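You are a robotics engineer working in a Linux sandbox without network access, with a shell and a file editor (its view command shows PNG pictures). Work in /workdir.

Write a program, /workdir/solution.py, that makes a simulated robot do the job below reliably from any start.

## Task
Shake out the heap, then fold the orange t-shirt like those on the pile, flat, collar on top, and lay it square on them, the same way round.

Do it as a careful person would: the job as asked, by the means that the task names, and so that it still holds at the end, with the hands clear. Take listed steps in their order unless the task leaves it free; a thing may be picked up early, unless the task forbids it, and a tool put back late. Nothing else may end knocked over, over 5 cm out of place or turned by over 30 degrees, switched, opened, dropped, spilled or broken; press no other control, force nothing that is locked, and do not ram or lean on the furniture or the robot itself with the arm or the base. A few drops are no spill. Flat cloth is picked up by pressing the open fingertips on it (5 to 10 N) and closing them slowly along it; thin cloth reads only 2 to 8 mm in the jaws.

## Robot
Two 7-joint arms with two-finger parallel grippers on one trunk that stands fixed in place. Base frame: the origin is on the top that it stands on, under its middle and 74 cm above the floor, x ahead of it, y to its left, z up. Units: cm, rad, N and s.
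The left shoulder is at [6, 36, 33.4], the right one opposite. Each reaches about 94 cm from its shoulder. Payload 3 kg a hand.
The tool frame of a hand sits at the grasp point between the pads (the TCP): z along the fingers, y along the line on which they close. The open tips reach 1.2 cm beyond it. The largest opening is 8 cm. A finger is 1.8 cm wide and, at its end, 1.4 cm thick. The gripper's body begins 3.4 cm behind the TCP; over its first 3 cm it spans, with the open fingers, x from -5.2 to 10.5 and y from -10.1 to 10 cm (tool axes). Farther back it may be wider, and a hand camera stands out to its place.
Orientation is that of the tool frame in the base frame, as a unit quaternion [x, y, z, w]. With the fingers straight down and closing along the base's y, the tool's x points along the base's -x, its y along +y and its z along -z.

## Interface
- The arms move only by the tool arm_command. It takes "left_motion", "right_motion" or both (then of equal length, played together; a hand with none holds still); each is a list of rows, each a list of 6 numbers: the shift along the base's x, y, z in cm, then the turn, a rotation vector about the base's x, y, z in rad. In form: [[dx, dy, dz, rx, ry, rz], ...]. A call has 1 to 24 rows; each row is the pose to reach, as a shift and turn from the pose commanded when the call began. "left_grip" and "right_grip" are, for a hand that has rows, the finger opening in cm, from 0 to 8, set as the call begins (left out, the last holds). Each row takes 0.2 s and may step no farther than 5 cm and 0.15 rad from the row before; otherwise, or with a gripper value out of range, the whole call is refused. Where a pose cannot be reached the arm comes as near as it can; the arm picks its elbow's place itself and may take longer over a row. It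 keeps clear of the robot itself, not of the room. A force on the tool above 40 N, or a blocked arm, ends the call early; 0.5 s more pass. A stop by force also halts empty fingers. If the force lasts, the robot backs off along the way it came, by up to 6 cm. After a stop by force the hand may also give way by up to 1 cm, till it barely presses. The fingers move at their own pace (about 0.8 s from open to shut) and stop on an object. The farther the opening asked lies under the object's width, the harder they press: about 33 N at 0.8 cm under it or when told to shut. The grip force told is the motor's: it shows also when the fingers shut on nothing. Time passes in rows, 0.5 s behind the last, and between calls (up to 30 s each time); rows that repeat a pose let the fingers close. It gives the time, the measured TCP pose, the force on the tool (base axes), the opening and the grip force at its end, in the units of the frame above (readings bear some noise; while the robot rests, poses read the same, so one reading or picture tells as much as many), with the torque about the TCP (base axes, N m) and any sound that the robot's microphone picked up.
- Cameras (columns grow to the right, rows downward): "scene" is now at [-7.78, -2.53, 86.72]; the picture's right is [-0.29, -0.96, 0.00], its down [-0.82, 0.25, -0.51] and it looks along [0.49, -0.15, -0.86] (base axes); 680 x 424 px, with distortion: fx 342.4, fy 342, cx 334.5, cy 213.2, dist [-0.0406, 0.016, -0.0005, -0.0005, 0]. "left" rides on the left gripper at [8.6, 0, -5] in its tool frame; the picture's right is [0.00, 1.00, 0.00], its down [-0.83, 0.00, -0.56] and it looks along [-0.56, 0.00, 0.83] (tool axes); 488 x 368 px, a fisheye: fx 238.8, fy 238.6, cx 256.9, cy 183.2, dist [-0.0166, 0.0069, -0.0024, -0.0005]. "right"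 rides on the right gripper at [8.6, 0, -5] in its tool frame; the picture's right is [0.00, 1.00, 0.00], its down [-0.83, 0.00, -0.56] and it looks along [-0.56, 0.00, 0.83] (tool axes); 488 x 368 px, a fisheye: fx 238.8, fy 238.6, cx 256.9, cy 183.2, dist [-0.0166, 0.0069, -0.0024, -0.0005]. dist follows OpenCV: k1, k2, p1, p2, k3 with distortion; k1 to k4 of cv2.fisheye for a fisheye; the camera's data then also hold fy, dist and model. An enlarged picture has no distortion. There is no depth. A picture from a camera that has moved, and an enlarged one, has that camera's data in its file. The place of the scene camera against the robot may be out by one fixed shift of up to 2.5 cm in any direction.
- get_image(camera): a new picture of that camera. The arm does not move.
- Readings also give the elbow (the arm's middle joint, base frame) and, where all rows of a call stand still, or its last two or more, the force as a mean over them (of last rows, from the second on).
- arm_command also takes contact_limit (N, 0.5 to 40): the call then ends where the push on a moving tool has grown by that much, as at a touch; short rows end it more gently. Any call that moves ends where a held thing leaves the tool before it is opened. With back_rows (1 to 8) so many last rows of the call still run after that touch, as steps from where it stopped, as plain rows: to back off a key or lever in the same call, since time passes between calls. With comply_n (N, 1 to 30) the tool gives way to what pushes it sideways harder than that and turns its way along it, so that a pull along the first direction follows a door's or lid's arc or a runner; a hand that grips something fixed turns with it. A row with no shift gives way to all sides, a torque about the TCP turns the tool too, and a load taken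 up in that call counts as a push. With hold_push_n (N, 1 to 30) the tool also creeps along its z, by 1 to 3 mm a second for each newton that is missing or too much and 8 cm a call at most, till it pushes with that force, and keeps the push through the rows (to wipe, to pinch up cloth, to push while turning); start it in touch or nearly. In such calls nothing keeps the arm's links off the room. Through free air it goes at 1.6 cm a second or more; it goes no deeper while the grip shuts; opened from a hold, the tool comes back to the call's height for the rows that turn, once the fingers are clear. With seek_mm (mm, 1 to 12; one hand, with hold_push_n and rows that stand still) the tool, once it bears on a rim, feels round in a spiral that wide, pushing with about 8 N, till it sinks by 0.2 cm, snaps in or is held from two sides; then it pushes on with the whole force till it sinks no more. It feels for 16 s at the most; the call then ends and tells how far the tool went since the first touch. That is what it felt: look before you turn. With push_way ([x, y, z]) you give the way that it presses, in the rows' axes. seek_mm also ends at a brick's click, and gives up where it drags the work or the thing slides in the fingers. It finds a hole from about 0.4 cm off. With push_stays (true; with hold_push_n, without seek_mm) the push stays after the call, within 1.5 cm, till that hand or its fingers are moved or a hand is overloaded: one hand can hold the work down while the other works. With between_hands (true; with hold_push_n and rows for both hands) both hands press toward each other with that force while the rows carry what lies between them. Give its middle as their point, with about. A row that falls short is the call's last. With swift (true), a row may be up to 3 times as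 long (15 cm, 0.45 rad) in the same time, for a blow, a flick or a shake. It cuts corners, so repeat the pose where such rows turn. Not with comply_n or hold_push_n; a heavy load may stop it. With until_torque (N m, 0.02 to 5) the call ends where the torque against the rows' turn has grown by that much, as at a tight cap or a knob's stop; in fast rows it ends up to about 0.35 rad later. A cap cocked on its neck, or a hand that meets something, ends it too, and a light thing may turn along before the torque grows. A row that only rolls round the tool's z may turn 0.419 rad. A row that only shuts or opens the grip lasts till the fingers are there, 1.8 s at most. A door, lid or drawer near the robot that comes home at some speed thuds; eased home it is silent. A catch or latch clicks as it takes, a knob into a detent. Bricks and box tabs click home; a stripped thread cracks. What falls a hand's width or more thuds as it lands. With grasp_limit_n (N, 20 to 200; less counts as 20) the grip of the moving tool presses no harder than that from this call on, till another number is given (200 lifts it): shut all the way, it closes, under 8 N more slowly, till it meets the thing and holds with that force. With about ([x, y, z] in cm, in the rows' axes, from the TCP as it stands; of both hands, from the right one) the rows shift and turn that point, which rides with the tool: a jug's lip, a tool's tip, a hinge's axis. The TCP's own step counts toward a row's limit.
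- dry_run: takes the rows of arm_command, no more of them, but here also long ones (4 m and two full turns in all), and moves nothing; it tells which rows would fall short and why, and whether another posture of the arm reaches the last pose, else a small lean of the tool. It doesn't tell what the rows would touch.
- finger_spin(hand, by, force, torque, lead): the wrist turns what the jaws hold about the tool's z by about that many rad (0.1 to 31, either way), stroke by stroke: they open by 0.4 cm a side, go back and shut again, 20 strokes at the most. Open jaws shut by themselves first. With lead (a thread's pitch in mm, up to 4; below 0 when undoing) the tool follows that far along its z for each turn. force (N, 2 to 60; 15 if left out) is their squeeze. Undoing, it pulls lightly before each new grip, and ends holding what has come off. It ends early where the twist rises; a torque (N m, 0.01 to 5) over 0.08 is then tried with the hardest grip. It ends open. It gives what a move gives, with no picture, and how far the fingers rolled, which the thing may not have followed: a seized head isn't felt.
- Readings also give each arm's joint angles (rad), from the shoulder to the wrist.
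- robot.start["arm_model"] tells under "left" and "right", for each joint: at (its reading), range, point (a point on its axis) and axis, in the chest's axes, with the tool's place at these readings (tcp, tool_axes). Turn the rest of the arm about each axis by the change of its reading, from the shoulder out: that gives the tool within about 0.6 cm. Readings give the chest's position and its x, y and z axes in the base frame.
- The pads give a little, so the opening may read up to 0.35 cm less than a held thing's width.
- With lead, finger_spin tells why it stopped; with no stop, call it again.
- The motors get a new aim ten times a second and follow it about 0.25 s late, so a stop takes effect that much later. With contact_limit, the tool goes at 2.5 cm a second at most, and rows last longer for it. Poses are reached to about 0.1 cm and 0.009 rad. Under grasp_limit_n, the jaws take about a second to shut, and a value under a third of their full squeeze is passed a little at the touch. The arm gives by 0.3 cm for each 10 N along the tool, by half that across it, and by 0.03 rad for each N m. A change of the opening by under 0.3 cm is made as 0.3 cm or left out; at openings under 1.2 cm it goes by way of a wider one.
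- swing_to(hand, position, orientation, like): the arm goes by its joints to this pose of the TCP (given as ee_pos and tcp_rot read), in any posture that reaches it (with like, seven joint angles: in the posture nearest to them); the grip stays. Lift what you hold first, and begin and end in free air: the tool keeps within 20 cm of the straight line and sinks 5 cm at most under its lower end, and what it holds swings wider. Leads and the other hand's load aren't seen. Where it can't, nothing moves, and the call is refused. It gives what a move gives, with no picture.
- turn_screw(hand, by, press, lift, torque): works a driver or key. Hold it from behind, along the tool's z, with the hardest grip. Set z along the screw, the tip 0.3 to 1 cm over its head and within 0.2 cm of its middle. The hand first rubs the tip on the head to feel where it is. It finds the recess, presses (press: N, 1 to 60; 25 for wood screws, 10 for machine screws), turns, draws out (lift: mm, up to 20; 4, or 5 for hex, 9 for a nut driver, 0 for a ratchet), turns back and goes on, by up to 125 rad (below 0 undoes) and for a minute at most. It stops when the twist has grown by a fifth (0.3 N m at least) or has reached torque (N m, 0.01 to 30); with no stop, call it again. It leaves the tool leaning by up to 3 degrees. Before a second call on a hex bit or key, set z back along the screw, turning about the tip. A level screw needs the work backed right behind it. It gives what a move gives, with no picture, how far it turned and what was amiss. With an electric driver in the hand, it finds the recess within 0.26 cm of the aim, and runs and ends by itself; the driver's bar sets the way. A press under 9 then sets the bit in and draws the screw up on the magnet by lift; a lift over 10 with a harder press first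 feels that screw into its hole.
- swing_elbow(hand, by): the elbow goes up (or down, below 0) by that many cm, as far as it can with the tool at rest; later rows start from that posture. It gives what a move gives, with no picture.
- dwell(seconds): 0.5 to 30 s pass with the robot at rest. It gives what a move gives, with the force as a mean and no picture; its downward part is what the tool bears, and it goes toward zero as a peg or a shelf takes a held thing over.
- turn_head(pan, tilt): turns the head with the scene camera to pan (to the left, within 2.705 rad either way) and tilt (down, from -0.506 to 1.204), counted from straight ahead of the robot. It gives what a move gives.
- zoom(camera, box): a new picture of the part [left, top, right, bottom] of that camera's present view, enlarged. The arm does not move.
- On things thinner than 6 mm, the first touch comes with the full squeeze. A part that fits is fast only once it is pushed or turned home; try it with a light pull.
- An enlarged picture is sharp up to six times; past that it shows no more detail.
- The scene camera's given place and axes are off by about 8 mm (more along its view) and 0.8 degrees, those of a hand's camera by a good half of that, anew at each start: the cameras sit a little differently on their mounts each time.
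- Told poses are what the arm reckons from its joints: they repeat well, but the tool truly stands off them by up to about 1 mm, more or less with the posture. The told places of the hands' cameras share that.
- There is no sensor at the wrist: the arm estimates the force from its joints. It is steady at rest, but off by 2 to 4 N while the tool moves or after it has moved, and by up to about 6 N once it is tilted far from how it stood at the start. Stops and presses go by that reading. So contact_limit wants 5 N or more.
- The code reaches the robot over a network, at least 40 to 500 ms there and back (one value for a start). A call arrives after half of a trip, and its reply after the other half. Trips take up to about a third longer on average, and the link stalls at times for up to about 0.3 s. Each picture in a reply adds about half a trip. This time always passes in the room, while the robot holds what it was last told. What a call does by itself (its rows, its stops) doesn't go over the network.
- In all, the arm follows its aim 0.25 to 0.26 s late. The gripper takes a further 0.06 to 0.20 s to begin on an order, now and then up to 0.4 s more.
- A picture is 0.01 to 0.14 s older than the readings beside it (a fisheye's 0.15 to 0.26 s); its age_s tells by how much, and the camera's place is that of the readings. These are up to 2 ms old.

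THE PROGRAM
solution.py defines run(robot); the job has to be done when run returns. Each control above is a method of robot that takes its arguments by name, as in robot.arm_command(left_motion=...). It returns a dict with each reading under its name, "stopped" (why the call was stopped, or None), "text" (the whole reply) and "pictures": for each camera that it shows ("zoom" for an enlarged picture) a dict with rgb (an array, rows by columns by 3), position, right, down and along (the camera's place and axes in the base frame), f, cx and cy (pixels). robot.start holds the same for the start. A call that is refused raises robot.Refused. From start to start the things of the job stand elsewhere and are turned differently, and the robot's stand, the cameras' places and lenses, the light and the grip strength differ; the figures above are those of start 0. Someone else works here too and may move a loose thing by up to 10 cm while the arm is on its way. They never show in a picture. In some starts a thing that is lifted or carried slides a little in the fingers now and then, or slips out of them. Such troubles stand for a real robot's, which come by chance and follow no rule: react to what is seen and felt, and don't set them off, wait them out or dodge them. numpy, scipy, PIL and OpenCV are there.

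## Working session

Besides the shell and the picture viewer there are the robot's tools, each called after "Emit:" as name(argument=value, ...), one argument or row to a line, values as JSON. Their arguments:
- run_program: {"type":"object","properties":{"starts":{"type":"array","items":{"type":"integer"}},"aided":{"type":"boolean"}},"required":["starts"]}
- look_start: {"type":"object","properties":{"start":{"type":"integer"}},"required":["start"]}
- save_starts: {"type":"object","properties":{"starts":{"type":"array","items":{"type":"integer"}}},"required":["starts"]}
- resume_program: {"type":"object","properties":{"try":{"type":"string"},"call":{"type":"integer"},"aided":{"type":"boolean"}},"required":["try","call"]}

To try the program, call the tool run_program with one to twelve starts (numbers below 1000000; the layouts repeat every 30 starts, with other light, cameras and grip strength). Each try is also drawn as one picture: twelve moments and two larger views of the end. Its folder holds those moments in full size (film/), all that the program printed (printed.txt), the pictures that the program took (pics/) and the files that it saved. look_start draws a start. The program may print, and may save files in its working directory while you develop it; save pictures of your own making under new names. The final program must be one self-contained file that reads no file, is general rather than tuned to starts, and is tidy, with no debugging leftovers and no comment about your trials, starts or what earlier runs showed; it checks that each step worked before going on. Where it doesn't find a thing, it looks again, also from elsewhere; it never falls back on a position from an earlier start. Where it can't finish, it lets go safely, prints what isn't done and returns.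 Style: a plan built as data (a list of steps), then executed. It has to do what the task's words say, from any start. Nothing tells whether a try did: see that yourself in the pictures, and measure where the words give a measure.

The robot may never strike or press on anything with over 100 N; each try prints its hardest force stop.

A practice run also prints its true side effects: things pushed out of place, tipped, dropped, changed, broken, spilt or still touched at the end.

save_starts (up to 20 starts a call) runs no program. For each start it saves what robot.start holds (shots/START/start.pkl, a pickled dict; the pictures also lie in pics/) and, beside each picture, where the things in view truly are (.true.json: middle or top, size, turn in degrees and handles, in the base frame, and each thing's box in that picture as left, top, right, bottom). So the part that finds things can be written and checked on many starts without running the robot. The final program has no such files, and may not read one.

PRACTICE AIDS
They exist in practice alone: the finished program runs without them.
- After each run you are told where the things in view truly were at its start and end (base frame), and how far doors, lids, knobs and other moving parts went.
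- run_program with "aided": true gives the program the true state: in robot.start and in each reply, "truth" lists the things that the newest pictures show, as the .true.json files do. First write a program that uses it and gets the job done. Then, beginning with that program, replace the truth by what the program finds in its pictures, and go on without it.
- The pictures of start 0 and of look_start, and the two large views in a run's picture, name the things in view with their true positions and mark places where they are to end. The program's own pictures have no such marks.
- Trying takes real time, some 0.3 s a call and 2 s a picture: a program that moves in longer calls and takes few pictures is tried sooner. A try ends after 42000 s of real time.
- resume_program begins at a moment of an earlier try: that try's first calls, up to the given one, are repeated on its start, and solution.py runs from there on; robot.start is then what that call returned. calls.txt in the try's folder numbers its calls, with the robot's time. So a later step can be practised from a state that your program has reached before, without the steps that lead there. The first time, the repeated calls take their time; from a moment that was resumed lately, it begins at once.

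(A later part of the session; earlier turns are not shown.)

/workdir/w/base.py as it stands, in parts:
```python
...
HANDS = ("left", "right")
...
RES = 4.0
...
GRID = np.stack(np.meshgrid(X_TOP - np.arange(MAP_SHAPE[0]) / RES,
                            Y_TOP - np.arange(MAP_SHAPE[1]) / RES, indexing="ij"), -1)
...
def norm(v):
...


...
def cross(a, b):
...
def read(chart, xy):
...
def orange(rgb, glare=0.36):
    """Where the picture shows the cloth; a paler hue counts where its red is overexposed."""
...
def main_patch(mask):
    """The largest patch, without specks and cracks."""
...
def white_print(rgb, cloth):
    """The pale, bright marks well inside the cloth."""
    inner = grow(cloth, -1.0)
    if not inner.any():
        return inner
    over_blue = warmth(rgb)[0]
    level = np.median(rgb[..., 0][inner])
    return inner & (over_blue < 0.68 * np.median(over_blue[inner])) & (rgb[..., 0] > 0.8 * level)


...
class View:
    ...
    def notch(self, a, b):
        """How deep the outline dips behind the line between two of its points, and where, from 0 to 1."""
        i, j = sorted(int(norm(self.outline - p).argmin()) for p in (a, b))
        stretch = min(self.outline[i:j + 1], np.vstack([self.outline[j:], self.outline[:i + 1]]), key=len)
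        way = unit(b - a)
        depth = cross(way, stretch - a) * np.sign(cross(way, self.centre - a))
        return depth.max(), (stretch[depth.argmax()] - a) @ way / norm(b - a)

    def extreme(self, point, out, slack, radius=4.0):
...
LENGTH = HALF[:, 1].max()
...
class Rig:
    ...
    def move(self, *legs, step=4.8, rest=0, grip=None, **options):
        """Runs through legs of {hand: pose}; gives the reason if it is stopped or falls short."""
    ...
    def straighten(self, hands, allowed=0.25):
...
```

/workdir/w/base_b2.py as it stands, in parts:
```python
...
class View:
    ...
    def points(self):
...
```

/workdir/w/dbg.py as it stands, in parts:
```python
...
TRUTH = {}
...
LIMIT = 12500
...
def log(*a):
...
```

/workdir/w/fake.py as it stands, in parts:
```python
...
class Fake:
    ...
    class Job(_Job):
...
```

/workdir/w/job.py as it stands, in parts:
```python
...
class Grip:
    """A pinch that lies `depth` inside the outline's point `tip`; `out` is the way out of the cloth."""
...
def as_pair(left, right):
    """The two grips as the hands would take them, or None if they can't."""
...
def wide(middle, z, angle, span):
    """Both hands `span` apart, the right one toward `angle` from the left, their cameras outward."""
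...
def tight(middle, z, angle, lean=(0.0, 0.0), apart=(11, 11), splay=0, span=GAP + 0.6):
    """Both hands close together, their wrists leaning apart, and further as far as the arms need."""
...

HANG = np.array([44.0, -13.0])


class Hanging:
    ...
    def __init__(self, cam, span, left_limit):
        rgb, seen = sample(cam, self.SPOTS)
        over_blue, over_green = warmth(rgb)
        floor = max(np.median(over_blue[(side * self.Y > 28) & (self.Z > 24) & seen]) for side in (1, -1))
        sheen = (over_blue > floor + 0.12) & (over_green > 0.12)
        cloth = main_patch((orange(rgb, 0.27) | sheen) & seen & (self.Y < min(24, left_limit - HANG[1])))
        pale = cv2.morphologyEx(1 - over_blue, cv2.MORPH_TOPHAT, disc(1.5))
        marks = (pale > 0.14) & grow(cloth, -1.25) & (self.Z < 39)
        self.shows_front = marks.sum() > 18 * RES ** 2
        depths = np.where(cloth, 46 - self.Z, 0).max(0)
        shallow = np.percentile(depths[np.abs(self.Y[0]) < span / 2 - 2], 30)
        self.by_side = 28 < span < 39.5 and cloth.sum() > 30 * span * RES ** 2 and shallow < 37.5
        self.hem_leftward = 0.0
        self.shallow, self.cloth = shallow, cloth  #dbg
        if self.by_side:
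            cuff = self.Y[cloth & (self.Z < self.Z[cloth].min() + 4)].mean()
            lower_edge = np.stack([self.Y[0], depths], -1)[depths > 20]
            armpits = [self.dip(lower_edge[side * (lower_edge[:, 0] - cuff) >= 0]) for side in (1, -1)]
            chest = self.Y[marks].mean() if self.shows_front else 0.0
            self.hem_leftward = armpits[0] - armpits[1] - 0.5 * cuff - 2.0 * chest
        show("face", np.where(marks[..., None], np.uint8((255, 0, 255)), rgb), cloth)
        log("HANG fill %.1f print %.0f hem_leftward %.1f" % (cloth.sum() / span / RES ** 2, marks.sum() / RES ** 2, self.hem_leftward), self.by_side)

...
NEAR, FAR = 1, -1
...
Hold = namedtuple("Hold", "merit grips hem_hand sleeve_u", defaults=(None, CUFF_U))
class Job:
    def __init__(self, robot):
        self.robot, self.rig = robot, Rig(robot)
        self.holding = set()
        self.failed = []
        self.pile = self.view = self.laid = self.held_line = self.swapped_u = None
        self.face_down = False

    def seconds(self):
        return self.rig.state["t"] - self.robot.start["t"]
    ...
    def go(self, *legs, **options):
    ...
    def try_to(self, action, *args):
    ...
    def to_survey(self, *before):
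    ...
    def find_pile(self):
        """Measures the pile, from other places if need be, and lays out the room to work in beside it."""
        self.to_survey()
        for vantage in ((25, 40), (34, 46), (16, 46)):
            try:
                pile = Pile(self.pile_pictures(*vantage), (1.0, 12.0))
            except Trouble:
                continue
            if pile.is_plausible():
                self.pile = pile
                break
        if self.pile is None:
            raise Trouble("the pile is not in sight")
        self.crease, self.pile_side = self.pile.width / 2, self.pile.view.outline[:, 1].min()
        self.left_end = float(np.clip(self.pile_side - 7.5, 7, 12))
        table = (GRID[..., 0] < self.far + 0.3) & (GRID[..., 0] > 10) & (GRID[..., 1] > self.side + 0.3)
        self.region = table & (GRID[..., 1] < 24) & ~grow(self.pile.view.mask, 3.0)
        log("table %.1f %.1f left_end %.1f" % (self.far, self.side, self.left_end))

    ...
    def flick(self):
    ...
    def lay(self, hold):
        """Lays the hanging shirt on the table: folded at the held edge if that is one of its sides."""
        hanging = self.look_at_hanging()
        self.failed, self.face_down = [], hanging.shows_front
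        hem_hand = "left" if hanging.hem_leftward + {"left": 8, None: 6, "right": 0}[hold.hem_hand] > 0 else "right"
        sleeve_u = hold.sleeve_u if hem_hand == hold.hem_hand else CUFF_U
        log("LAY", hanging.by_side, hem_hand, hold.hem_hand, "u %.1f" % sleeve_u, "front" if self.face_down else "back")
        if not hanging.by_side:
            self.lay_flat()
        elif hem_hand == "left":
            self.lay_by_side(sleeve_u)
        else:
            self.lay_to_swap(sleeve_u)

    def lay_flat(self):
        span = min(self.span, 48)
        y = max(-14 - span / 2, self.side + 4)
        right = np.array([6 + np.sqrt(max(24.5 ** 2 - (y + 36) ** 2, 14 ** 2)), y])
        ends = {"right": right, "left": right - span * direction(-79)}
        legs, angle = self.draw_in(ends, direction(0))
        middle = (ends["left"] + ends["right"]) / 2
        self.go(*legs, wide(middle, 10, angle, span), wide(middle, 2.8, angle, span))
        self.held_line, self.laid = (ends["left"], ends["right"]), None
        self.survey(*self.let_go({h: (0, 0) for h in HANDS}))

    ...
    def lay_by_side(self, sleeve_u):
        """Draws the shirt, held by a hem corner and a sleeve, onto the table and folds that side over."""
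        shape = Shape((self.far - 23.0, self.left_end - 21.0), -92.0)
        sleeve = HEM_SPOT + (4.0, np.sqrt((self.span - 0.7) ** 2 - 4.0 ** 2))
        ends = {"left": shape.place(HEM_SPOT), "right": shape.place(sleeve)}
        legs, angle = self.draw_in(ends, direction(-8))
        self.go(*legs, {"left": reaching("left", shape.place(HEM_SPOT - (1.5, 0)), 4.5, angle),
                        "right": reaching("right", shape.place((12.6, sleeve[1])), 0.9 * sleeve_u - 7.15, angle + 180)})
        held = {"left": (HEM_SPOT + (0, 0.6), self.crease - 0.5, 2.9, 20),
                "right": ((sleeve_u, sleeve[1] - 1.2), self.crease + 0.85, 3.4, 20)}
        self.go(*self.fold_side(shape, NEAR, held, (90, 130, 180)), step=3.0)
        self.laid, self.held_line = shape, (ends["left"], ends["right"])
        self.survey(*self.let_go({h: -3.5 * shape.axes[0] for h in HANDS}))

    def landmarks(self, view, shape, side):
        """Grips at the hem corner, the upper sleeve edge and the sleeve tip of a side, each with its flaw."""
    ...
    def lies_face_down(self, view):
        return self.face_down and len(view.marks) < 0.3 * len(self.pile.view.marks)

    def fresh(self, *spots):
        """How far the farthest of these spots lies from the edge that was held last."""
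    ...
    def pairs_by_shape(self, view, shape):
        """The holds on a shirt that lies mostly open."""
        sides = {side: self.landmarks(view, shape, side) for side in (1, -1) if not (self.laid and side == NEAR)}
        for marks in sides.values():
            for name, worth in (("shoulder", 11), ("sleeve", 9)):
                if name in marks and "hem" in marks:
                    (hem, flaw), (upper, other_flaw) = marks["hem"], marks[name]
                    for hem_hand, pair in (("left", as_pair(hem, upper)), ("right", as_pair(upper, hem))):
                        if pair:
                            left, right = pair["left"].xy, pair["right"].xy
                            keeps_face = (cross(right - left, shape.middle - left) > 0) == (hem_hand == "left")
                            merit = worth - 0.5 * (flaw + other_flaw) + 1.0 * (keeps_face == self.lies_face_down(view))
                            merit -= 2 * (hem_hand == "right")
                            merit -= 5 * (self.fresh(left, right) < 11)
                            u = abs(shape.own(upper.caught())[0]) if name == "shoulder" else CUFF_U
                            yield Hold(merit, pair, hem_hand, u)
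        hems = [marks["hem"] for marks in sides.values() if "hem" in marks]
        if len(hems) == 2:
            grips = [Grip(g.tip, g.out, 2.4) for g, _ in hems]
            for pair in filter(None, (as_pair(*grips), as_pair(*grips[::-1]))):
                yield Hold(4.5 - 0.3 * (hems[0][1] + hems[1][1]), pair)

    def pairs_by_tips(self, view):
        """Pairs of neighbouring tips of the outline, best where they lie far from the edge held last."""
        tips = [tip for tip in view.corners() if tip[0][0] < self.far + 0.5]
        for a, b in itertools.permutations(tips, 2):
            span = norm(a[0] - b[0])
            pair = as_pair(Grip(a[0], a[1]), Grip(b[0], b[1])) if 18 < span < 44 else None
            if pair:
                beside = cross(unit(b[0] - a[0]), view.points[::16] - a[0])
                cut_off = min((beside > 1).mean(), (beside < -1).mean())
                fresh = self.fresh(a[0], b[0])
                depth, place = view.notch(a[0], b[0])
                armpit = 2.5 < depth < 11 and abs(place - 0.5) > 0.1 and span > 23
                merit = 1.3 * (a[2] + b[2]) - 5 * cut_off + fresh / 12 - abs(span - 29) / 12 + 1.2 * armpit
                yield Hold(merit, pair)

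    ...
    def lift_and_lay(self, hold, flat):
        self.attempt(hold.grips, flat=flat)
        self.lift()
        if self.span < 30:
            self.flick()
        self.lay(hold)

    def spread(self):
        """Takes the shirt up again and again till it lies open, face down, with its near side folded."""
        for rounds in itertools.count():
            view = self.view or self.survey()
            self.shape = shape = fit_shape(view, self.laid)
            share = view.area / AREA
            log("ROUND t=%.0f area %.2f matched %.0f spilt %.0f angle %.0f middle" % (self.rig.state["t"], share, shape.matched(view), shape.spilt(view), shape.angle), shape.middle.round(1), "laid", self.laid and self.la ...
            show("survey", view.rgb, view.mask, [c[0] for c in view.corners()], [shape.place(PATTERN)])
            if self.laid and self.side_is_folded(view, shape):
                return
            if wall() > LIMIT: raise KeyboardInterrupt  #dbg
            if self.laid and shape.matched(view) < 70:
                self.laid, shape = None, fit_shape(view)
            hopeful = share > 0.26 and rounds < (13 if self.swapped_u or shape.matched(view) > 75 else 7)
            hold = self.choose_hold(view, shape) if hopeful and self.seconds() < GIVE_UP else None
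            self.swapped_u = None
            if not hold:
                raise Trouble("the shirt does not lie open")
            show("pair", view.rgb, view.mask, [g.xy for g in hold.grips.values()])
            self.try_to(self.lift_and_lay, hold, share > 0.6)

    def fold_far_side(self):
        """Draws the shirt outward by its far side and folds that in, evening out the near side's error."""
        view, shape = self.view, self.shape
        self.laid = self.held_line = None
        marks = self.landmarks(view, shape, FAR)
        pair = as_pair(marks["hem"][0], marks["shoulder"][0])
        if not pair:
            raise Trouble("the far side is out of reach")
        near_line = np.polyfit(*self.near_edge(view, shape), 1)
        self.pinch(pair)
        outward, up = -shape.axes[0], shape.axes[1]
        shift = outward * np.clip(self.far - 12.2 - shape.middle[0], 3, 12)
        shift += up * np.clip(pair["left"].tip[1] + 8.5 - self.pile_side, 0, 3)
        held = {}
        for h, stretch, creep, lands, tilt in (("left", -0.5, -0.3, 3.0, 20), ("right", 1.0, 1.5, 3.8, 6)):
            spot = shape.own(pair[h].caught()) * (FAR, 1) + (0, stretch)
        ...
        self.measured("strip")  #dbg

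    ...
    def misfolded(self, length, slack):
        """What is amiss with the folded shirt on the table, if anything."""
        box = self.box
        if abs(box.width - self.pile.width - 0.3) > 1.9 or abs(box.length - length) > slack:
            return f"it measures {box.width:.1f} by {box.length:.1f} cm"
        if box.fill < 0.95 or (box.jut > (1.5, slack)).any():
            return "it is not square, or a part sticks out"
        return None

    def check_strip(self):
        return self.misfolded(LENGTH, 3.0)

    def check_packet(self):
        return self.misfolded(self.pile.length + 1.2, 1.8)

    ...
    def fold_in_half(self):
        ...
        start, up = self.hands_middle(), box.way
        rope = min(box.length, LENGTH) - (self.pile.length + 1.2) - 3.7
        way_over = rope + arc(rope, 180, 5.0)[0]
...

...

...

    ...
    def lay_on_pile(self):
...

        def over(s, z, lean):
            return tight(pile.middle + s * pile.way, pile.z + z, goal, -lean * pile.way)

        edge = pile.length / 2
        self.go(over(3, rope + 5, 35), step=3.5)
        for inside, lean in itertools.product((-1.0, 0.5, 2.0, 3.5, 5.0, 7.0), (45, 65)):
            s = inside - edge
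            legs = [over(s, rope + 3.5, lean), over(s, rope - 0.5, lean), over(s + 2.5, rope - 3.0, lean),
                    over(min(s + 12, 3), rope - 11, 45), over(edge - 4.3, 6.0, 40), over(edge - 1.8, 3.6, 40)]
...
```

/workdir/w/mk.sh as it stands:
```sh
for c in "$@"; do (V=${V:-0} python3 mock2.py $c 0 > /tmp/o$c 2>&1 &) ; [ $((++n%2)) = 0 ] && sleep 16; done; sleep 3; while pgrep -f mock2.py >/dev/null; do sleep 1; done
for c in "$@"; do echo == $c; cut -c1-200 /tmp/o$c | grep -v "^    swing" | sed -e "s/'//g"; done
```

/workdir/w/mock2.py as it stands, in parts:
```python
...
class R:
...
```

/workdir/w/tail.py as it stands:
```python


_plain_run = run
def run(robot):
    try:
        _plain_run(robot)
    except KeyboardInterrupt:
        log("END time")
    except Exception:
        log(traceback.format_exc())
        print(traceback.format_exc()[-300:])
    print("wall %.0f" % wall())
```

View /tmp/a.png

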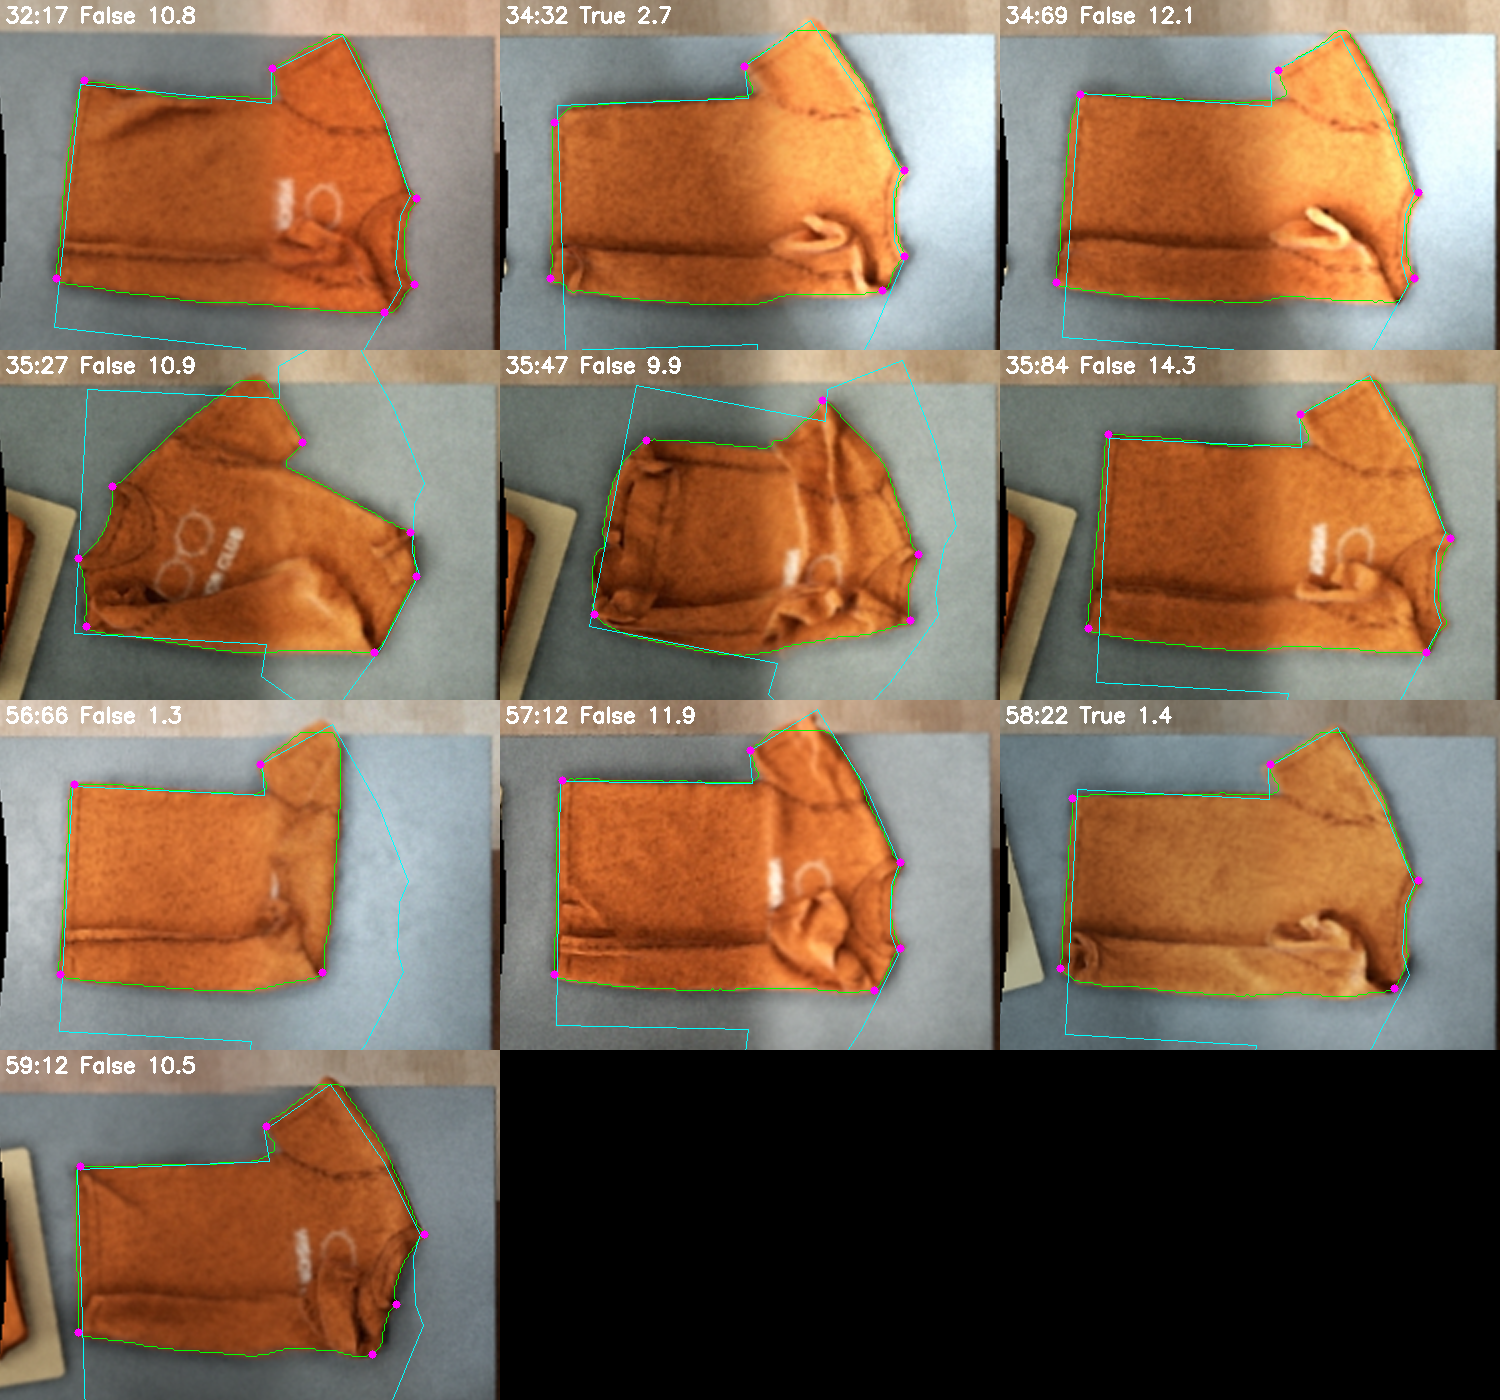

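```bash
cd /workdir/w; python3 - <<'EOF'
s=open('base.py').read()
s=s.replace('''    return inner & (over_blue < 0.68 * np.median(over_blue[inner])) & (rgb[..., 0] > 0.8 * level)
''','''    glare = (rgb[..., 0] > 240) & (over_blue > 0.33)
    return inner & (over_blue < 0.68 * np.median(over_blue[inner])) & (rgb[..., 0] > 0.8 * level) & ~glare
''')
s=s.replace('''"""How deep the outline dips behind the line between two of its points, and where, from 0 to 1."""''','''"""How deep the outline dips behind the line between two of its points."""''')
s=s.replace('''        depth = cross(way, stretch - a) * np.sign(cross(way, self.centre - a))
        return depth.max(), (stretch[depth.argmax()] - a) @ way / norm(b - a)
''','''        return (cross(way, stretch - a) * np.sign(cross(way, self.centre - a))).max()
''')
open('base.py','w').write(s)

s=open('job.py').read()
def rep(a,b):
    global s
    assert s.count(a)==1,(a,s.count(a))
    s=s.replace(a,b)
rep('''HANG = np.array([44.0, -13.0])
''','''HANG = np.array([44.0, -13.0])
SHORTEST_SIDE, LONGEST_SIDE = 30.5, 39.5
''')
rep('''        self.by_side = 28 < span < 39.5 and cloth.sum() > 30 * span * RES ** 2 and shallow < 37.5
''','''        self.by_end = span < SHORTEST_SIDE and shallow > 37.5
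        self.by_side = SHORTEST_SIDE < span < LONGEST_SIDE and cloth.sum() > 30 * span * RES ** 2 and shallow < 37.5
''')
rep('''marks.sum() / RES ** 2, self.hem_leftward), self.by_side)''','''marks.sum() / RES ** 2, self.hem_leftward), self.by_side, "shallow %.1f" % shallow)''')
rep("self.pile.width / 2, self.pile.view.outline","self.pile.width / 2 + 0.15, self.pile.view.outline")
rep("            self.lay_flat()\n","            self.lay_flat(hanging.by_end)\n")
rep('''    def lay_flat(self):
        span = min(self.span, 48)
        y = max(-14 - span / 2, self.side + 4)
        right = np.array([6 + np.sqrt(max(24.5 ** 2 - (y + 36) ** 2, 14 ** 2)), y])
''','''    def lay_flat(self, by_end):
        """Draws the shirt onto the table. A last rise pulls its far edge in, but would double a held hem."""
        span = min(self.span, 48)
        y = max(-14 - span / 2, self.left_end - 5 - span if by_end else self.side + 4)
        reach, heights = (22.0, (4.5,)) if by_end else (24.5, (10, 2.8))
        right = np.array([6 + np.sqrt(max(reach ** 2 - (y + 36) ** 2, 14 ** 2)), y])
''')
rep("self.go(*legs, wide(middle, 10, angle, span), wide(middle, 2.8, angle, span))","self.go(*legs, *(wide(middle, z, angle, span) for z in heights))")
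rep("self.crease - 0.5, 2.9, 20)","self.crease - 0.9, 2.9, 20)")
rep('''("left", -0.5, -0.3, 3.0, 20)''','''("left", -0.5, -1.1, 3.0, 20)''')
rep('''        hems = [marks["hem"] for marks in sides.values() if "hem" in marks]
        if len(hems) == 2:
            grips = [Grip(g.tip, g.out, 2.4) for g, _ in hems]
            for pair in filter(None, (as_pair(*grips), as_pair(*grips[::-1]))):
                yield Hold(4.5 - 0.3 * (hems[0][1] + hems[1][1]), pair)
''','')
rep('''        sides = {side: self.landmarks(view, shape, side) for side in (1, -1) if not (self.laid and side == NEAR)}
        for marks in sides.values():
''','''        for side in (FAR,) if self.laid else (NEAR, FAR):
            marks = self.landmarks(view, shape, side)
''')
rep('''"""Pairs of neighbouring tips of the outline, best where they lie far from the edge held last."""''','''"""Pairs of tips of the outline, best far from the edge held last and with an armpit between them."""''')
rep('''                fresh = self.fresh(a[0], b[0])
                depth, place = view.notch(a[0], b[0])
                armpit = 2.5 < depth < 11 and abs(place - 0.5) > 0.1 and span > 23
                merit = 1.3 * (a[2] + b[2]) - 5 * cut_off + fresh / 12 - abs(span - 29) / 12 + 1.2 * armpit
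''','''                armpit = min(view.notch(a[0], b[0]) / 4.5, 1)
                merit = 0.75 * (a[2] + b[2]) + self.fresh(a[0], b[0]) / 12 + 2 * armpit - 2 * cut_off - abs(span - 28) / 20
''')
rep('''        if self.span < 30:
            self.flick()
''','')
rep('''        for rounds in itertools.count():
''','''        effort = 0
        while True:
''')
rep("share > 0.26 and rounds < (13","share > 0.26 and effort < (13")
rep('''            self.try_to(self.lift_and_lay, hold, share > 0.6)
''','''            self.try_to(self.lift_and_lay, hold, share > 0.6)
            effort += 1 if self.span > SHORTEST_SIDE else 2
''')
rep('''        self.face_down = False

''','''        self.face_down, self.span = False, 0.0

''')
rep('''        if abs(box.width - self.pile.width - 0.3) > 1.9 or''','''        if abs(box.width - self.pile.width - 0.5) > 1.8 or''')
rep("(box.jut > (1.5, slack)).any()","(box.jut > (1.5, 2.2)).any()")
rep("self.misfolded(LENGTH, 3.0)","self.misfolded(LENGTH + 0.4, 1.9)")
rep("self.misfolded(self.pile.length + 1.2, 1.8)","self.misfolded(self.pile.length + 0.9, 1.3)")
rep("rope = min(box.length, LENGTH) - (self.pile.length + 1.2) - 3.7","rope = box.length - self.pile.length - 5.3")
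rep('''            return tight(pile.middle + s * pile.way, pile.z + z, goal, -lean * pile.way)

        edge = pile.length / 2
''','''            return tight(pile.middle + s * pile.way - 0.3 * pile.across, pile.z + z, goal, -lean * pile.way)

        edge = box.length / 2 + 0.3
''')
rep("s = inside - edge\n","s = inside - pile.length / 2\n")
open('job.py','w').write(s)
EOF
cat > t40.py <<'EOF'
from libv import *
exec(open('dbg.py').read()+open('base.py').read())
for d in sorted(glob.glob('/workdir/runs/019_start*')):
    L=open(d+'/log.txt').read().split('\n')
    for i,l in enumerate(L):
        m=re.match(r'folded\? face_down (\w+) print (\S+)',l)
        if m and 1<float(m.group(2)):
            n=int(L[i-1].split()[1]); im=cv2.imread(d+'/d%02d_survey.png'%n)
            ov=(im==(0,255,0)).all(-1)|(im==(255,0,255)).all(-1)|(im==(255,255,0)).all(-1)
            im=cv2.inpaint(im,cv2.dilate(ov.astype(np.uint8),np.ones((2,2))),2,cv2.INPAINT_TELEA)
            rgb=cv2.resize(im,None,fx=.5,fy=.5,interpolation=cv2.INTER_AREA)[:,:,::-1]
            mask=main_patch(orange(rgb)&(GRID[...,0]<55.5)&(GRID[...,1]>-42)&(GRID[...,1]<17))
            print(d[-2:],n,m.group(2),'%.1f'%(white_print(rgb,mask).sum()/16),end=' | ')
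EOF
python3 t40.py; echo; cat mock2.py | head -70
```

```text
32 17 10.8 10.1 | 34 27 19.2 13.2 | 34 32 2.7 0.1 | 34 64 29.7 17.0 | 34 69 12.1 1.9 | 34 74 28.6 15.0 | 35 12 21.4 21.0 | 35 27 10.9 10.8 | 35 47 9.9 8.7 | 35 84 14.3 12.1 | 54 12 22.4 15.6 | 56 66 1.3 1.2 | 57 12 11.9 8.5 | 58 17 20.5 20.5 | 58 22 1.4 1.4 | 59 12 10.5 10.5 | 
import sys,pickle,numpy as np,os
from scipy.spatial.transform import Rotation as Rot
sys.path.insert(0,'/workdir/w')
import kin
np.set_printoptions(precision=1,suppress=True,linewidth=190)
UP=float(os.environ.get('UP',0)); VERB=int(os.environ.get('V',0))
def segd(a,b,c,d):
    t=np.linspace(0,1,12)[:,None]; return np.linalg.norm((a+(b-a)*t)[:,None]-(c+(d-c)*t),axis=-1).min()
def parts(h,q):
    P,Q,pts,axs=kin.fk(h,q,True)
    return dict(upper=(pts[1],pts[2]),fore=(pts[3],pts[4]),wrist=(pts[4],P-20.7*Q[:,2]),hand=(P-27*Q[:,2],P-8*Q[:,2]))
def clear(q):
    L,R=parts('left',q['left']),parts('right',q['right'])
    return min((segd(*a,*b),k+'-'+l) for k,a in L.items() for l,b in R.items() if (k,l)!=('hand','hand'))
class R:
    class Refused(Exception):pass
    def __init__(s,i):
        s.start=pickle.load(open(f'/workdir/shots/{i}/start.pkl','rb')); s.s=dict(s.start); s.q={h:np.array(s.s[h+'_joint angles']) for h in('left','right')}
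    def get_image(s,camera):
        c=dict(s.start['pictures'][camera])
        if camera!='scene':
            Q=Rot.from_quat(s.s[camera+'_tcp_rot'])
            c['position']=np.array(s.s[camera+'_ee_pos'])+Q.apply([8.6,0,-5]); c['right']=Q.apply([0,1,0]); c['down']=Q.apply([-.83,0,-.5578]); c['along']=Q.apply([-.5578,0,.83])
        return {'pictures':{camera:c}}
    def zoom(s,**k): return {'pictures':{'zoom':s.start['pictures']['scene']}}
    def dry_run(s,**k):
        q=dict(s.q); bad=False
        for h in q:
            for row in k.get(h+'_motion',[]):
                q[h],e=kin.ik(h,np.array(s.s[h+'_ee_pos'])+row[:3],Rot.from_rotvec(row[3:])*Rot.from_quat(s.s[h+'_tcp_rot']),q[h]); bad|=e>.5
        return {'text':'would fall short' if bad else 'ok'}
    def turn_head(s,**k): return s.s
    def note(s,h):
        P,Q,pts,_=kin.fk(h,s.q[h],True)
        s.s[h+'_ee_pos']=P.round(2).tolist(); s.s[h+'_tcp_rot']=Rot.from_matrix(Q).as_quat().tolist(); s.s[h+'_elbow']=pts[3]; s.s[h+'_joint angles']=s.q[h]
    def swing_to(s,hand,position,orientation,like):
        s.s=dict(s.s); old=s.q[hand]; s.q[hand],e=kin.ik(hand,np.array(position),Rot.from_quat(orientation),like); s.note(hand)
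        if VERB: print('    swing',hand,old,'->',s.q[hand],round(e,1))
        s.s['t']+=1.5
        return s.s
    def arm_command(s,**k):
        s.s=dict(s.s); hs=[h for h in('left','right') if h+'_motion' in k]; n=len(k[hs[0]+'_motion'])
        W={h:dict(e=0,el=99,q3=0,q5=0) for h in hs}; C=(99,'')
        for i in range(n):
            for h in hs:
                row=np.array(k[h+'_motion'][i]); last=np.array(k[h+'_motion'][i-1]) if i else np.zeros(6)
                for t in(.5,1):
                    r=last+(row-last)*t
                    s.q[h],e=kin.ik(h,np.array(s.s[h+'_ee_pos'])+r[:3],Rot.from_rotvec(r[3:])*Rot.from_quat(s.s[h+'_tcp_rot']),s.q[h])
                w=W[h]; w['e']=max(w['e'],e); w['el']=min(w['el'],kin.fk(h,s.q[h],True)[2][3][0]); w['q3']=max(w['q3'],abs(s.q[h][2])); w['q5']=max(w['q5'],abs(s.q[h][4]))
            C=min(C,clear(s.q))
        for h in hs: s.note(h)
        s.s['t']+=n*.2+.8; s.s['stopped']=None; s.s['text']=''
        bad=any(w['e']>.3 or w['el']<-13.5 or w['q3']>1 for w in W.values()) or C[0]<13
        if (bad or VERB) and n>3:
            import inspect
            print('  %s t=%.0f'%('BAD' if bad else 'ok ',s.s['t']),[f.function for f in inspect.stack() if f.function not in('arm_command','command','move','go','run','_plain_run','try_to','lift_and_lay','<module>','spread')][::-1],*['%s%s q3 %.1f(%.1f) q5 %.1f e %.1f el %.0f |'%(h[0],np.round(s.s[h+'_ee_pos']),s.q[h][2],w['q3'],w['q5'],w['e'],w['el']) for h,w in W.items()],'%.0f %s'%C)
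        return s.s
d='/tmp/mk%s'%sys.argv[1]; os.makedirs(d,exist_ok=True); os.chdir(d); os.system('rm -f *.png')
exec(''.join(open('/workdir/w/'+f+'.py').read() for f in('dbg','base','job','tail','fake')))
SHORT=not os.environ.get('LONG')
_run0=run
rb=R(int(sys.argv[2]) if len(sys.argv)>2 else 0)
f=Fake(rb,UP,int(sys.argv[1]))
_Fake=Fake; Fake=lambda *a:f
run(rb,0,int(sys.argv[1]))
print('\n'.join(l[:170] for l in _LOG if l.split()[0] in('END','TROUBLE','PLACE','Traceback','DONE','FLAW','FAR')))
```

```bash
cd /workdir/w; sed -i 's/len(view.marks) < 0.3 \* len(self.pile.view.marks)/len(view.marks) < 0.22 * len(self.pile.view.marks)/' job.py; cat fake.py | cut -c1-220; bash mk.sh 0 3
```

```text
SHORT = True

# test harness: scripted cloth drawn into the hand cameras' pictures; the arms move 9 cm higher than told
import inspect
class Fake:
    def __init__(s, robot, up=9.0, case=None):
        s.r, s.up, s.Refused = robot, up, robot.Refused
        s.w = {h: 8.0 for h in HANDS}
        s.start = s.fix(robot.start)
        s.case = int(abs(robot.start["left_ee_pos"][0]) * 100) % 12 if case is None else case
        log("CASE", s.case)
        s.polys = [np.array([(31, -26), (35, -5), (48, -13), (48, -26)], float)]
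        s.sides = 0; s.real_pile = False
    def fix(s, st):
        st = dict(st)
        for h in HANDS:
            p = list(st[h + "_ee_pos"]); p[2] -= s.up; st[h + "_ee_pos"] = p; st[h + "_width"] = s.w[h]
        return st
    def turn_head(s, **k): return s.r.turn_head(**k)
    def zoom(s, **k): return s.r.zoom(**k)
    def swing_to(s, **k):
        k["position"][2] += s.up
        return s.fix(s.r.swing_to(**k))
    def dry_run(s, **k):
        return s.r.dry_run(**k)
    def arm_command(s, **k):
        k.pop("hold_push_n", None)
        for h in HANDS:
            if h + "_grip" in k: s.w[h] = max(0.4, k[h + "_grip"])
        if k.pop("contact_limit", None):
            j = s.job; span = norm(j.rig.tcp("left") - j.rig.tcp("right")); want = 49 if len(s.polys[0]) < 8 else 35.5
            n = int(np.clip((want - span) / 2, 1, 12))
            for h in HANDS: k[h + "_motion"] = k[h + "_motion"][:n]
        up0 = s.up
        return s.fix(s.r.arm_command(**k))
    def get_image(s, camera):
        r = s.r.get_image(camera=camera)
        if camera == "scene" or (s.real_pile and "pile_pictures" in [f.function for f in inspect.stack()]): return r
        cam = dict(r["pictures"][camera]); cam["position"] = np.array(cam["position"]) - (0, 0, s.up)
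        names = [f.function for f in inspect.stack()]
        j = s.job
        if "pinch" not in names and "pile_pictures" not in names and camera in ("left", "right"):
            if "shake_out" in names and j.holding:
                h = sorted(j.holding)[0]; p = j.rig.tcp(h)[:2]; g = -1 if h == "left" else 1
                s.polys = [p + np.array([(-6, 5 * g), (-7, 28 * g), (1, 36 * g), (7, 29 * g), (6, 5 * g)])]
            elif "lay_flat" in names:
                L, R = j.held_line; c = s.case % 6
                a, b = [(HEM * (-1, 1), SLEEVE), (SLEEVE * (-1, 1), HEM), (SLEEVE, SLEEVE * (-1, 1)), (HEM * (-1, 1), HEM), (HEM * (-1, 1), SLEEVE), (SLEEVE * (-1, 1), HEM)][c]
                ang = heading(R - L) - heading(b - a) + 90
                sh = Shape((0, 0), ang); sh.middle = (L + R) / 2 - sh.place((a + b) / 2)
                P = sh.place(PATTERN); n = unit([-(R - L)[1], (R - L)[0]]); d = (P - L) @ n
                dense = np.vstack([np.linspace(P[i - 1], P[i], 20) for i in range(len(P))]); d = (dense - L) @ n
                s.polys = [dense - np.minimum(d + 2, 0)[:, None] * n]
            elif "lay_to_swap" in names:
                R, L = j.held_line
                s.polys = [np.array([L + (1, 1.5), L + (-5, -6), L + (2, -25), L + (0, -25), R + (4, -22), R + (3, -8), R + (-1, 1.5), (L + R) / 2 - (0, 3)])]
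            elif "lay_by_side" in names:
                P = PATTERN.copy(); P[:, 0] = np.minimum(P[:, 0], 8.8)
                s.polys = [j.laid.place(P)]; s.sh = j.laid
                s.sides += 1
            elif "fold_far_side" in names:
                s.sh = j.shape
                s.polys = [s.sh.place([(-9, 0), (9, 0), (9, 42), (-9, 42)])]
            elif "fold_in_half" in names:
                s.polys = [s.sh.place([(-9, 18), (9, 18), (9, 40), (-9, 40)])]
            elif "take_back" in names:
                s.polys = []
        im = np.full(MAP_SHAPE + (3,), (190, 170, 140), np.uint8)
        im[(GRID[..., 0] < 55.3) & (GRID[..., 1] > -42.6)] = (120, 130, 135)
        pile = Shape([(29, 26), (39, 37), (29, 37), (39, 26), (29.5, 36), (29, 31)][s.case // 2], [-22, -25, -24, 24, 15, 24][s.case // 2])
        if not s.real_pile: im[paint(pile.place([(-9, 10), (9, 10), (9, 32), (-9, 32)]))] = (210, 100, 40)
        if not s.real_pile: im[paint(pile.place([(-5, 24), (5, 24), (5, 27), (-5, 27)]))] = (230, 220, 210)
        for P in s.polys: im[paint(P)] = (210, 100, 40)
        U, V = np.meshgrid(np.arange(488), np.arange(368)); a = (U - cam["cx"]) / cam["f"]; b = (V - cam["cy"]) / cam["fy"]
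        td = np.hypot(a, b) + 1e-9; t = td * (1 + 0.012 * td ** 2)
        D = (np.sin(t) * a / td)[..., None] * cam["right"] + (np.sin(t) * b / td)[..., None] * cam["down"] + np.cos(t)[..., None] * cam["along"]
        z = 5.0 if "pile_pictures" in names else 0.4
        k = (z - cam["position"][2]) / np.minimum(D[..., 2], -0.05)
        px = to_pixels(cam["position"][:2] + k[..., None] * D[..., :2]).astype(np.float32)
        cam["rgb"] = cv2.remap(im, px[..., 0], px[..., 1], cv2.INTER_LINEAR, borderValue=(100, 100, 100))
        return {"pictures": {camera: cam}}
_run, _Job = run, Job
def run(robot, up=0.7, case=None):
    global Job
    if up:
        r = Rig(robot)
        r.move({"left": pose((45, 20), 30, -90), "right": pose((40, -19), 14, 0)}, grip={"right": 7})
        r.move({"right": pose((40, -19), 4, 0)}); r.still(["right"], 8, hold_push_n=7); r.still(["right"], 1, grip=0, hold_push_n=7)
        r.move({"right": pose((45, -25), 50, 0)}, {"right": pose((75, -40), 40, 0, (25, 0))}, {"right": pose((75, -40), 15, 0, (25, 0))}); r.still(["right"], 3, grip=8)
        r.move({"right": pose((75, -40), 35, 0, (25, 0))}, {"right": pose((45, -40), 35, 0)})
        class S: pass
        w = S(); w.start = r.state; w.Refused = robot.Refused
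        for n in ("turn_head", "zoom", "swing_to", "arm_command", "get_image", "dry_run"): setattr(w, n, getattr(robot, n))
        case = int(abs(robot.start["left_ee_pos"][0]) * 100) % 12
        robot = w
    f = Fake(robot, up, case); f.real_pile = up > 0
    class Job(_Job):
        def __init__(s, robot):
            _Job.__init__(s, robot); f.job = s
        def shake_out(s):
            if not SHORT: return _Job.shake_out(s)
            if f.case % 2:
                s.laid = Shape((32.5, s.left_end - 21), -90.)
                P = PATTERN.copy(); P[:, 0] = np.minimum(P[:, 0], 12.8)
                f.polys = [s.laid.place(P)]
            else:
                f.polys = [Shape((33.5, s.left_end - 21), 103.).place(PATTERN)]
        def look_at_hanging(s):
            class H: by_side = s.span < 39; shows_front = True; hem_leftward = 0.0
            return H
        def final_picture(s, stack): pass
    PLAN[2] = PLAN[2]._replace(action=Job.shake_out)
    for i in (4, 5, 6): PLAN[i] = PLAN[i]._replace(check=None)
    _run(f)
== 0
  BAD t=35 [attempt, pinch] l[50.  1. 14.] q3 -0.1(0.1) q5 0.1 e 0.0 el 5 | r[23.  1. 14.] q3 1.5(1.5) q5 0.6 e 0.0 el -13 | 17 fore-hand
  BAD t=58 [lay, lay_by_side] l[22.  6.  4.] q3 -0.0(0.1) q5 0.1 e 0.0 el 9 | r[ 20. -31.  11.] q3 -0.5(0.5) q5 0.2 e 0.4 el -0 | 33 hand-wrist
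  BAD t=89 [fold_in_half, take_end, pinch, catch] l[51.  3.  2.] q3 -0.1(0.1) q5 0.3 e 0.0 el 24 | r[37.  4.  2.] q3 0.0(0.1) q5 0.8 e 0.0 el 18 | 12 fore-hand
  BAD t=95 [fold_in_half] l[ 50. -23.   5.] q3 0.0(0.1) q5 0.3 e 0.0 el 25 | r[ 35. -23.   5.] q3 0.0(0.2) q5 1.2 e 0.0 el 12 | 12 fore-hand
  BAD t=100 [fold_in_half, survey, to_survey] l[51.  4. 19.] q3 -0.2(0.2) q5 0.3 e 0.0 el 17 | r[ 36. -20.  19.] q3 -0.2(0.2) q5 1.1 e 0.0 el 3 | 10 fore-hand
  BAD t=124 [lay_on_pile] l[45.  9. 34.] q3 -0.2(0.2) q5 0.3 e 0.0 el 8 | r[38. -4. 34.] q3 -0.3(0.3) q5 1.4 e 0.0 el -11 | 10 fore-hand
  BAD t=141 [lay_on_pile] l[46. 40. 30.] q3 -0.5(0.6) q5 0.5 e 0.0 el 1 | r[ 42. -55.  30.] q3 -1.0(1.0) q5 1.1 e 0.0 el -5 | 21 wrist-hand
wall 12
FAR {left: ([12.4, 1.2], 8.7), right: ([19.6, 33.1], 11.3)} [ 43.2 -16.1] -92.0 [0.  8.5]
PLACE -1.0 45
== 3
  BAD t=59 [fold_in_half, take_end, pinch, catch] l[51. 10.  2.] q3 0.1(0.1) q5 0.2 e 0.0 el 25 | r[37. 11.  2.] q3 -0.0(0.0) q5 0.6 e 0.0 el 18 | 12 fore-hand
  BAD t=66 [fold_in_half] l[ 50. -19.   5.] q3 0.1(0.1) q5 0.2 e 0.0 el 25 | r[ 35. -19.   5.] q3 -0.3(0.3) q5 1.3 e 0.0 el 13 | 12 fore-hand
  BAD t=70 [fold_in_half, survey, to_survey] l[51.  4. 19.] q3 -0.0(0.1) q5 0.1 e 0.0 el 18 | r[ 35. -20.  19.] q3 -0.4(0.4) q5 1.2 e 0.0 el 4 | 11 fore-hand
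wall 10
FAR {left: ([12.4, 1.2], 8.6), right: ([19.6, 33.1], 11.1)} [43.3 -9.4] -92.0 [0.  8.5]
PLACE -1.0 45
```

```bash
cd /workdir/w; sed -i 's/class H: by_side = s.span < 39;/class H: by_end = False; by_side = s.span < 39;/' fake.py; python3 - <<'EOF'
s=open('mock2.py').read()
s=s[:s.index("d='/tmp/mk%s'")]+'''
os.chdir('/tmp')
exec(''.join(open('/workdir/w/'+f+'.py').read() for f in('dbg','base','job')))
for span in (22,26,30):
  for le in (7,12):
   for by in (True,False):
    if le==7 and not by: continue
    rb=R(0); j=Job(rb); j.far,j.side,j.left_end,j.span=55.5,-42.6,le,span
    j.survey=lambda *b,**k:j.to_survey(*b)
    VERB=0; j.to_survey(); j.rig.move(wide(HANG,46,-90,span)); j.rig.straighten(HANDS,0.1); VERB=1
    print(span,le,by)
    lg=j.let_go
    def let_go(*a,**k):
        print('   at',{h:j.rig.at[h].round(0).tolist() for h in HANDS}); return lg(*a,**k)
    j.let_go=let_go
    j.lay_flat(by)
'''
open('t41.py','w').write(s)
EOF
python3 t41.py | grep -v swing | cut -c1-170
```

```text
22 7 True
  ok  t=10 ['lay_flat'] l[17.  2.  4.] q3 -0.1(0.2) q5 0.1 e 0.0 el 10 | r[ 21. -20.   4.] q3 0.2(0.2) q5 0.2 e 0.0 el 1 | 18 wrist-hand
   at {'left': [17.0, 2.0, 4.0, -79.0, 0.0, 0.0], 'right': [21.0, -20.0, 4.0, 101.0, -19.0, -20.0]}
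22 12 True
  ok  t=10 ['lay_flat'] l[16.  7.  4.] q3 -0.1(0.2) q5 0.2 e 0.0 el 9 | r[ 20. -15.   4.] q3 0.2(0.2) q5 0.2 e 0.0 el 2 | 16 wrist-hand
   at {'left': [16.0, 7.0, 4.0, -79.0, -1.0, 4.0], 'right': [20.0, -15.0, 4.0, 101.0, -11.0, -17.0]}
22 12 False
  ok  t=10 ['lay_flat'] l[24. -3.  3.] q3 -0.0(0.1) q5 0.1 e 0.0 el 11 | r[ 28. -25.   3.] q3 0.1(0.1) q5 0.1 e 0.0 el 1 | 21 hand-wrist
   at {'left': [24.0, -3.0, 3.0, -79.0, 0.0, 0.0], 'right': [28.0, -25.0, 3.0, 101.0, -18.0, -9.0]}
26 7 True
  ok  t=10 ['lay_flat'] l[19.  2.  4.] q3 -0.1(0.2) q5 0.1 e 0.0 el 11 | r[ 24. -24.   4.] q3 0.1(0.1) q5 0.1 e 0.0 el 1 | 24 hand-wrist
   at {'left': [19.0, 2.0, 4.0, -79.0, 0.0, 0.0], 'right': [24.0, -24.0, 4.0, 101.0, -23.0, -15.0]}
26 12 True
  ok  t=10 ['lay_flat'] l[15.  7.  4.] q3 -0.1(0.2) q5 0.2 e 0.0 el 9 | r[ 20. -19.   4.] q3 0.2(0.2) q5 0.2 e 0.0 el 1 | 19 wrist-hand
   at {'left': [15.0, 7.0, 4.0, -79.0, -1.0, 4.0], 'right': [20.0, -19.0, 4.0, 101.0, -18.0, -22.0]}
26 12 False
  ok  t=10 ['lay_flat'] l[24. -1.  3.] q3 -0.0(0.2) q5 0.1 e 0.0 el 11 | r[ 29. -27.   3.] q3 0.0(0.0) q5 0.0 e 0.0 el 1 | 26 wrist-wrist
   at {'left': [24.0, -1.0, 3.0, -79.0, 0.0, 0.0], 'right': [29.0, -27.0, 3.0, 101.0, -19.0, -7.0]}
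30 7 True
  ok  t=10 ['lay_flat'] l[21.  1.  4.] q3 -0.1(0.2) q5 0.2 e 0.0 el 11 | r[ 26. -28.   4.] q3 0.0(0.0) q5 0.0 e 0.0 el 0 | 29 hand-wrist
   at {'left': [21.0, 1.0, 4.0, -79.0, 0.0, 0.0], 'right': [26.0, -28.0, 4.0, 101.0, -26.0, -10.0]}
30 12 True
  ok  t=10 ['lay_flat'] l[18.  6.  4.] q3 -0.1(0.2) q5 0.2 e 0.0 el 10 | r[ 24. -23.   4.] q3 0.1(0.1) q5 0.1 e 0.0 el 1 | 27 wrist-hand
   at {'left': [18.0, 6.0, 4.0, -79.0, 0.0, 0.0], 'right': [24.0, -23.0, 4.0, 101.0, -23.0, -17.0]}
30 12 False
  ok  t=10 ['lay_flat'] l[24.  0.  3.] q3 -0.1(0.2) q5 0.1 e 0.0 el 10 | r[ 29. -29.   3.] q3 -0.0(0.1) q5 0.0 e 0.0 el 0 | 30 wrist-wrist
   at {'left': [24.0, 0.0, 3.0, -79.0, 0.0, 0.0], 'right': [29.0, -29.0, 3.0, 101.0, -19.0, -6.0]}
```

```bash
cd /workdir/w; python3 - <<'EOF'
s=open('job.py').read()
a='''        y = max(-14 - span / 2, self.left_end - 5 - span if by_end else self.side + 4)
'''
b='''        y = min(-24, self.left_end - 5 - span) if by_end else max(-14 - span / 2, self.side + 4)
'''
assert a in s
open('job.py','w').write(s.replace(a,b))
EOF
python3 t41.py | grep -v swing | grep -A2 True | cut -c1-170 | grep -E "at|BAD" | grep -v ok; sed -i 's/^LIMIT = .*/LIMIT = 20000/' dbg.py
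cat > strip.py <<'EOF'
import re,ast,sys
out=[]
for l in (open('/workdir/w/base.py').read()+open('/workdir/w/job.py').read()).split('\n'):
    t=l.strip()
    if t.endswith('#dbg') or re.match(r'(log|show|note_truth|log_call)\(',t): continue
    out.append(l)
s=open('/workdir/w/head.py').read()+'\n'.join(out)
ast.parse(s); open(sys.argv[1],'w').write(s)
print(len(out),'lines; leftovers:',re.findall(r'\b(?:log|show|wall|LIMIT|TRUTH|truth|dbg)\b',s))
EOF
cat > head.py <<'EOF'
"""Shakes out a crumpled t-shirt, folds it like those on the pile and lays it square on them.

The shirt is taken up and laid down until it hangs by one side, front toward the robot. It is then
drawn onto the table face down, both sides are folded in, the hem is laid over to the collar, and
the packet is turned over onto the pile. Lengths are in cm and angles in degrees, unless noted.
"""
EOF
python3 strip.py /tmp/final.py; python3 -m pyflakes /tmp/final.py 2>&1 | head; grep -n "reply = self.robot" -A2 /tmp/final.py; sed -n '/^class Rig/,/^    def command/p' /tmp/final.py | head -5; tail -c 300 base.py | cat -A | tail -4
```

```text
   at {'left': [20.0, -2.0, 4.0, -79.0, 0.0, 0.0], 'right': [24.0, -24.0, 4.0, 101.0, -23.0, -15.0]}
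   at {'left': [20.0, -2.0, 4.0, -79.0, 0.0, 0.0], 'right': [24.0, -24.0, 4.0, 101.0, -23.0, -15.0]}
   at {'left': [19.0, 2.0, 4.0, -79.0, 0.0, 0.0], 'right': [24.0, -24.0, 4.0, 101.0, -23.0, -15.0]}
   at {'left': [19.0, 2.0, 4.0, -79.0, 0.0, 0.0], 'right': [24.0, -24.0, 4.0, 101.0, -23.0, -15.0]}
   at {'left': [21.0, 1.0, 4.0, -79.0, 0.0, 0.0], 'right': [26.0, -28.0, 4.0, 101.0, -26.0, -10.0]}
   at {'left': [19.0, 5.0, 4.0, -79.0, 0.0, 0.0], 'right': [24.0, -24.0, 4.0, 101.0, -23.0, -15.0]}
1323 lines; leftovers: ['wall']
python3.13: No module named pyflakes
387:        reply = self.robot.get_image(camera=camera)
388-        return reply["pictures"][camera]
389-
--
395:        reply = self.robot.zoom(camera="scene", box=[int(v) for v in box])
396-        return reply["pictures"]["zoom"]
397-
class Rig:
    """Moves the hands through poses, in as few calls as the rows allow."""

    def __init__(self, robot):
        self.robot = robot
        p[:3] += by$
        return p$
$
$
```

```bash
cd /workdir/w; cp job.py job_b6.py; cp base.py base_b6.py; cat dbg.py base.py job.py tail.py > ../solution.py; bash mk.sh 1 4 | grep -v BAD
```

```text
== 1
wall 10
FAR {left: ([12.4, 1.2], 8.7), right: ([19.6, 33.1], 11.3)} [ 43.2 -16.1] -92.0 [0.  8.5]
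PLACE -1.0 45
== 4
wall 12
FAR {left: ([12.4, 1.2], 8.7), right: ([19.6, 33.1], 11.2)} [43.3 -9.4] -92.0 [0.  8.5]
PLACE -1.0 45
```

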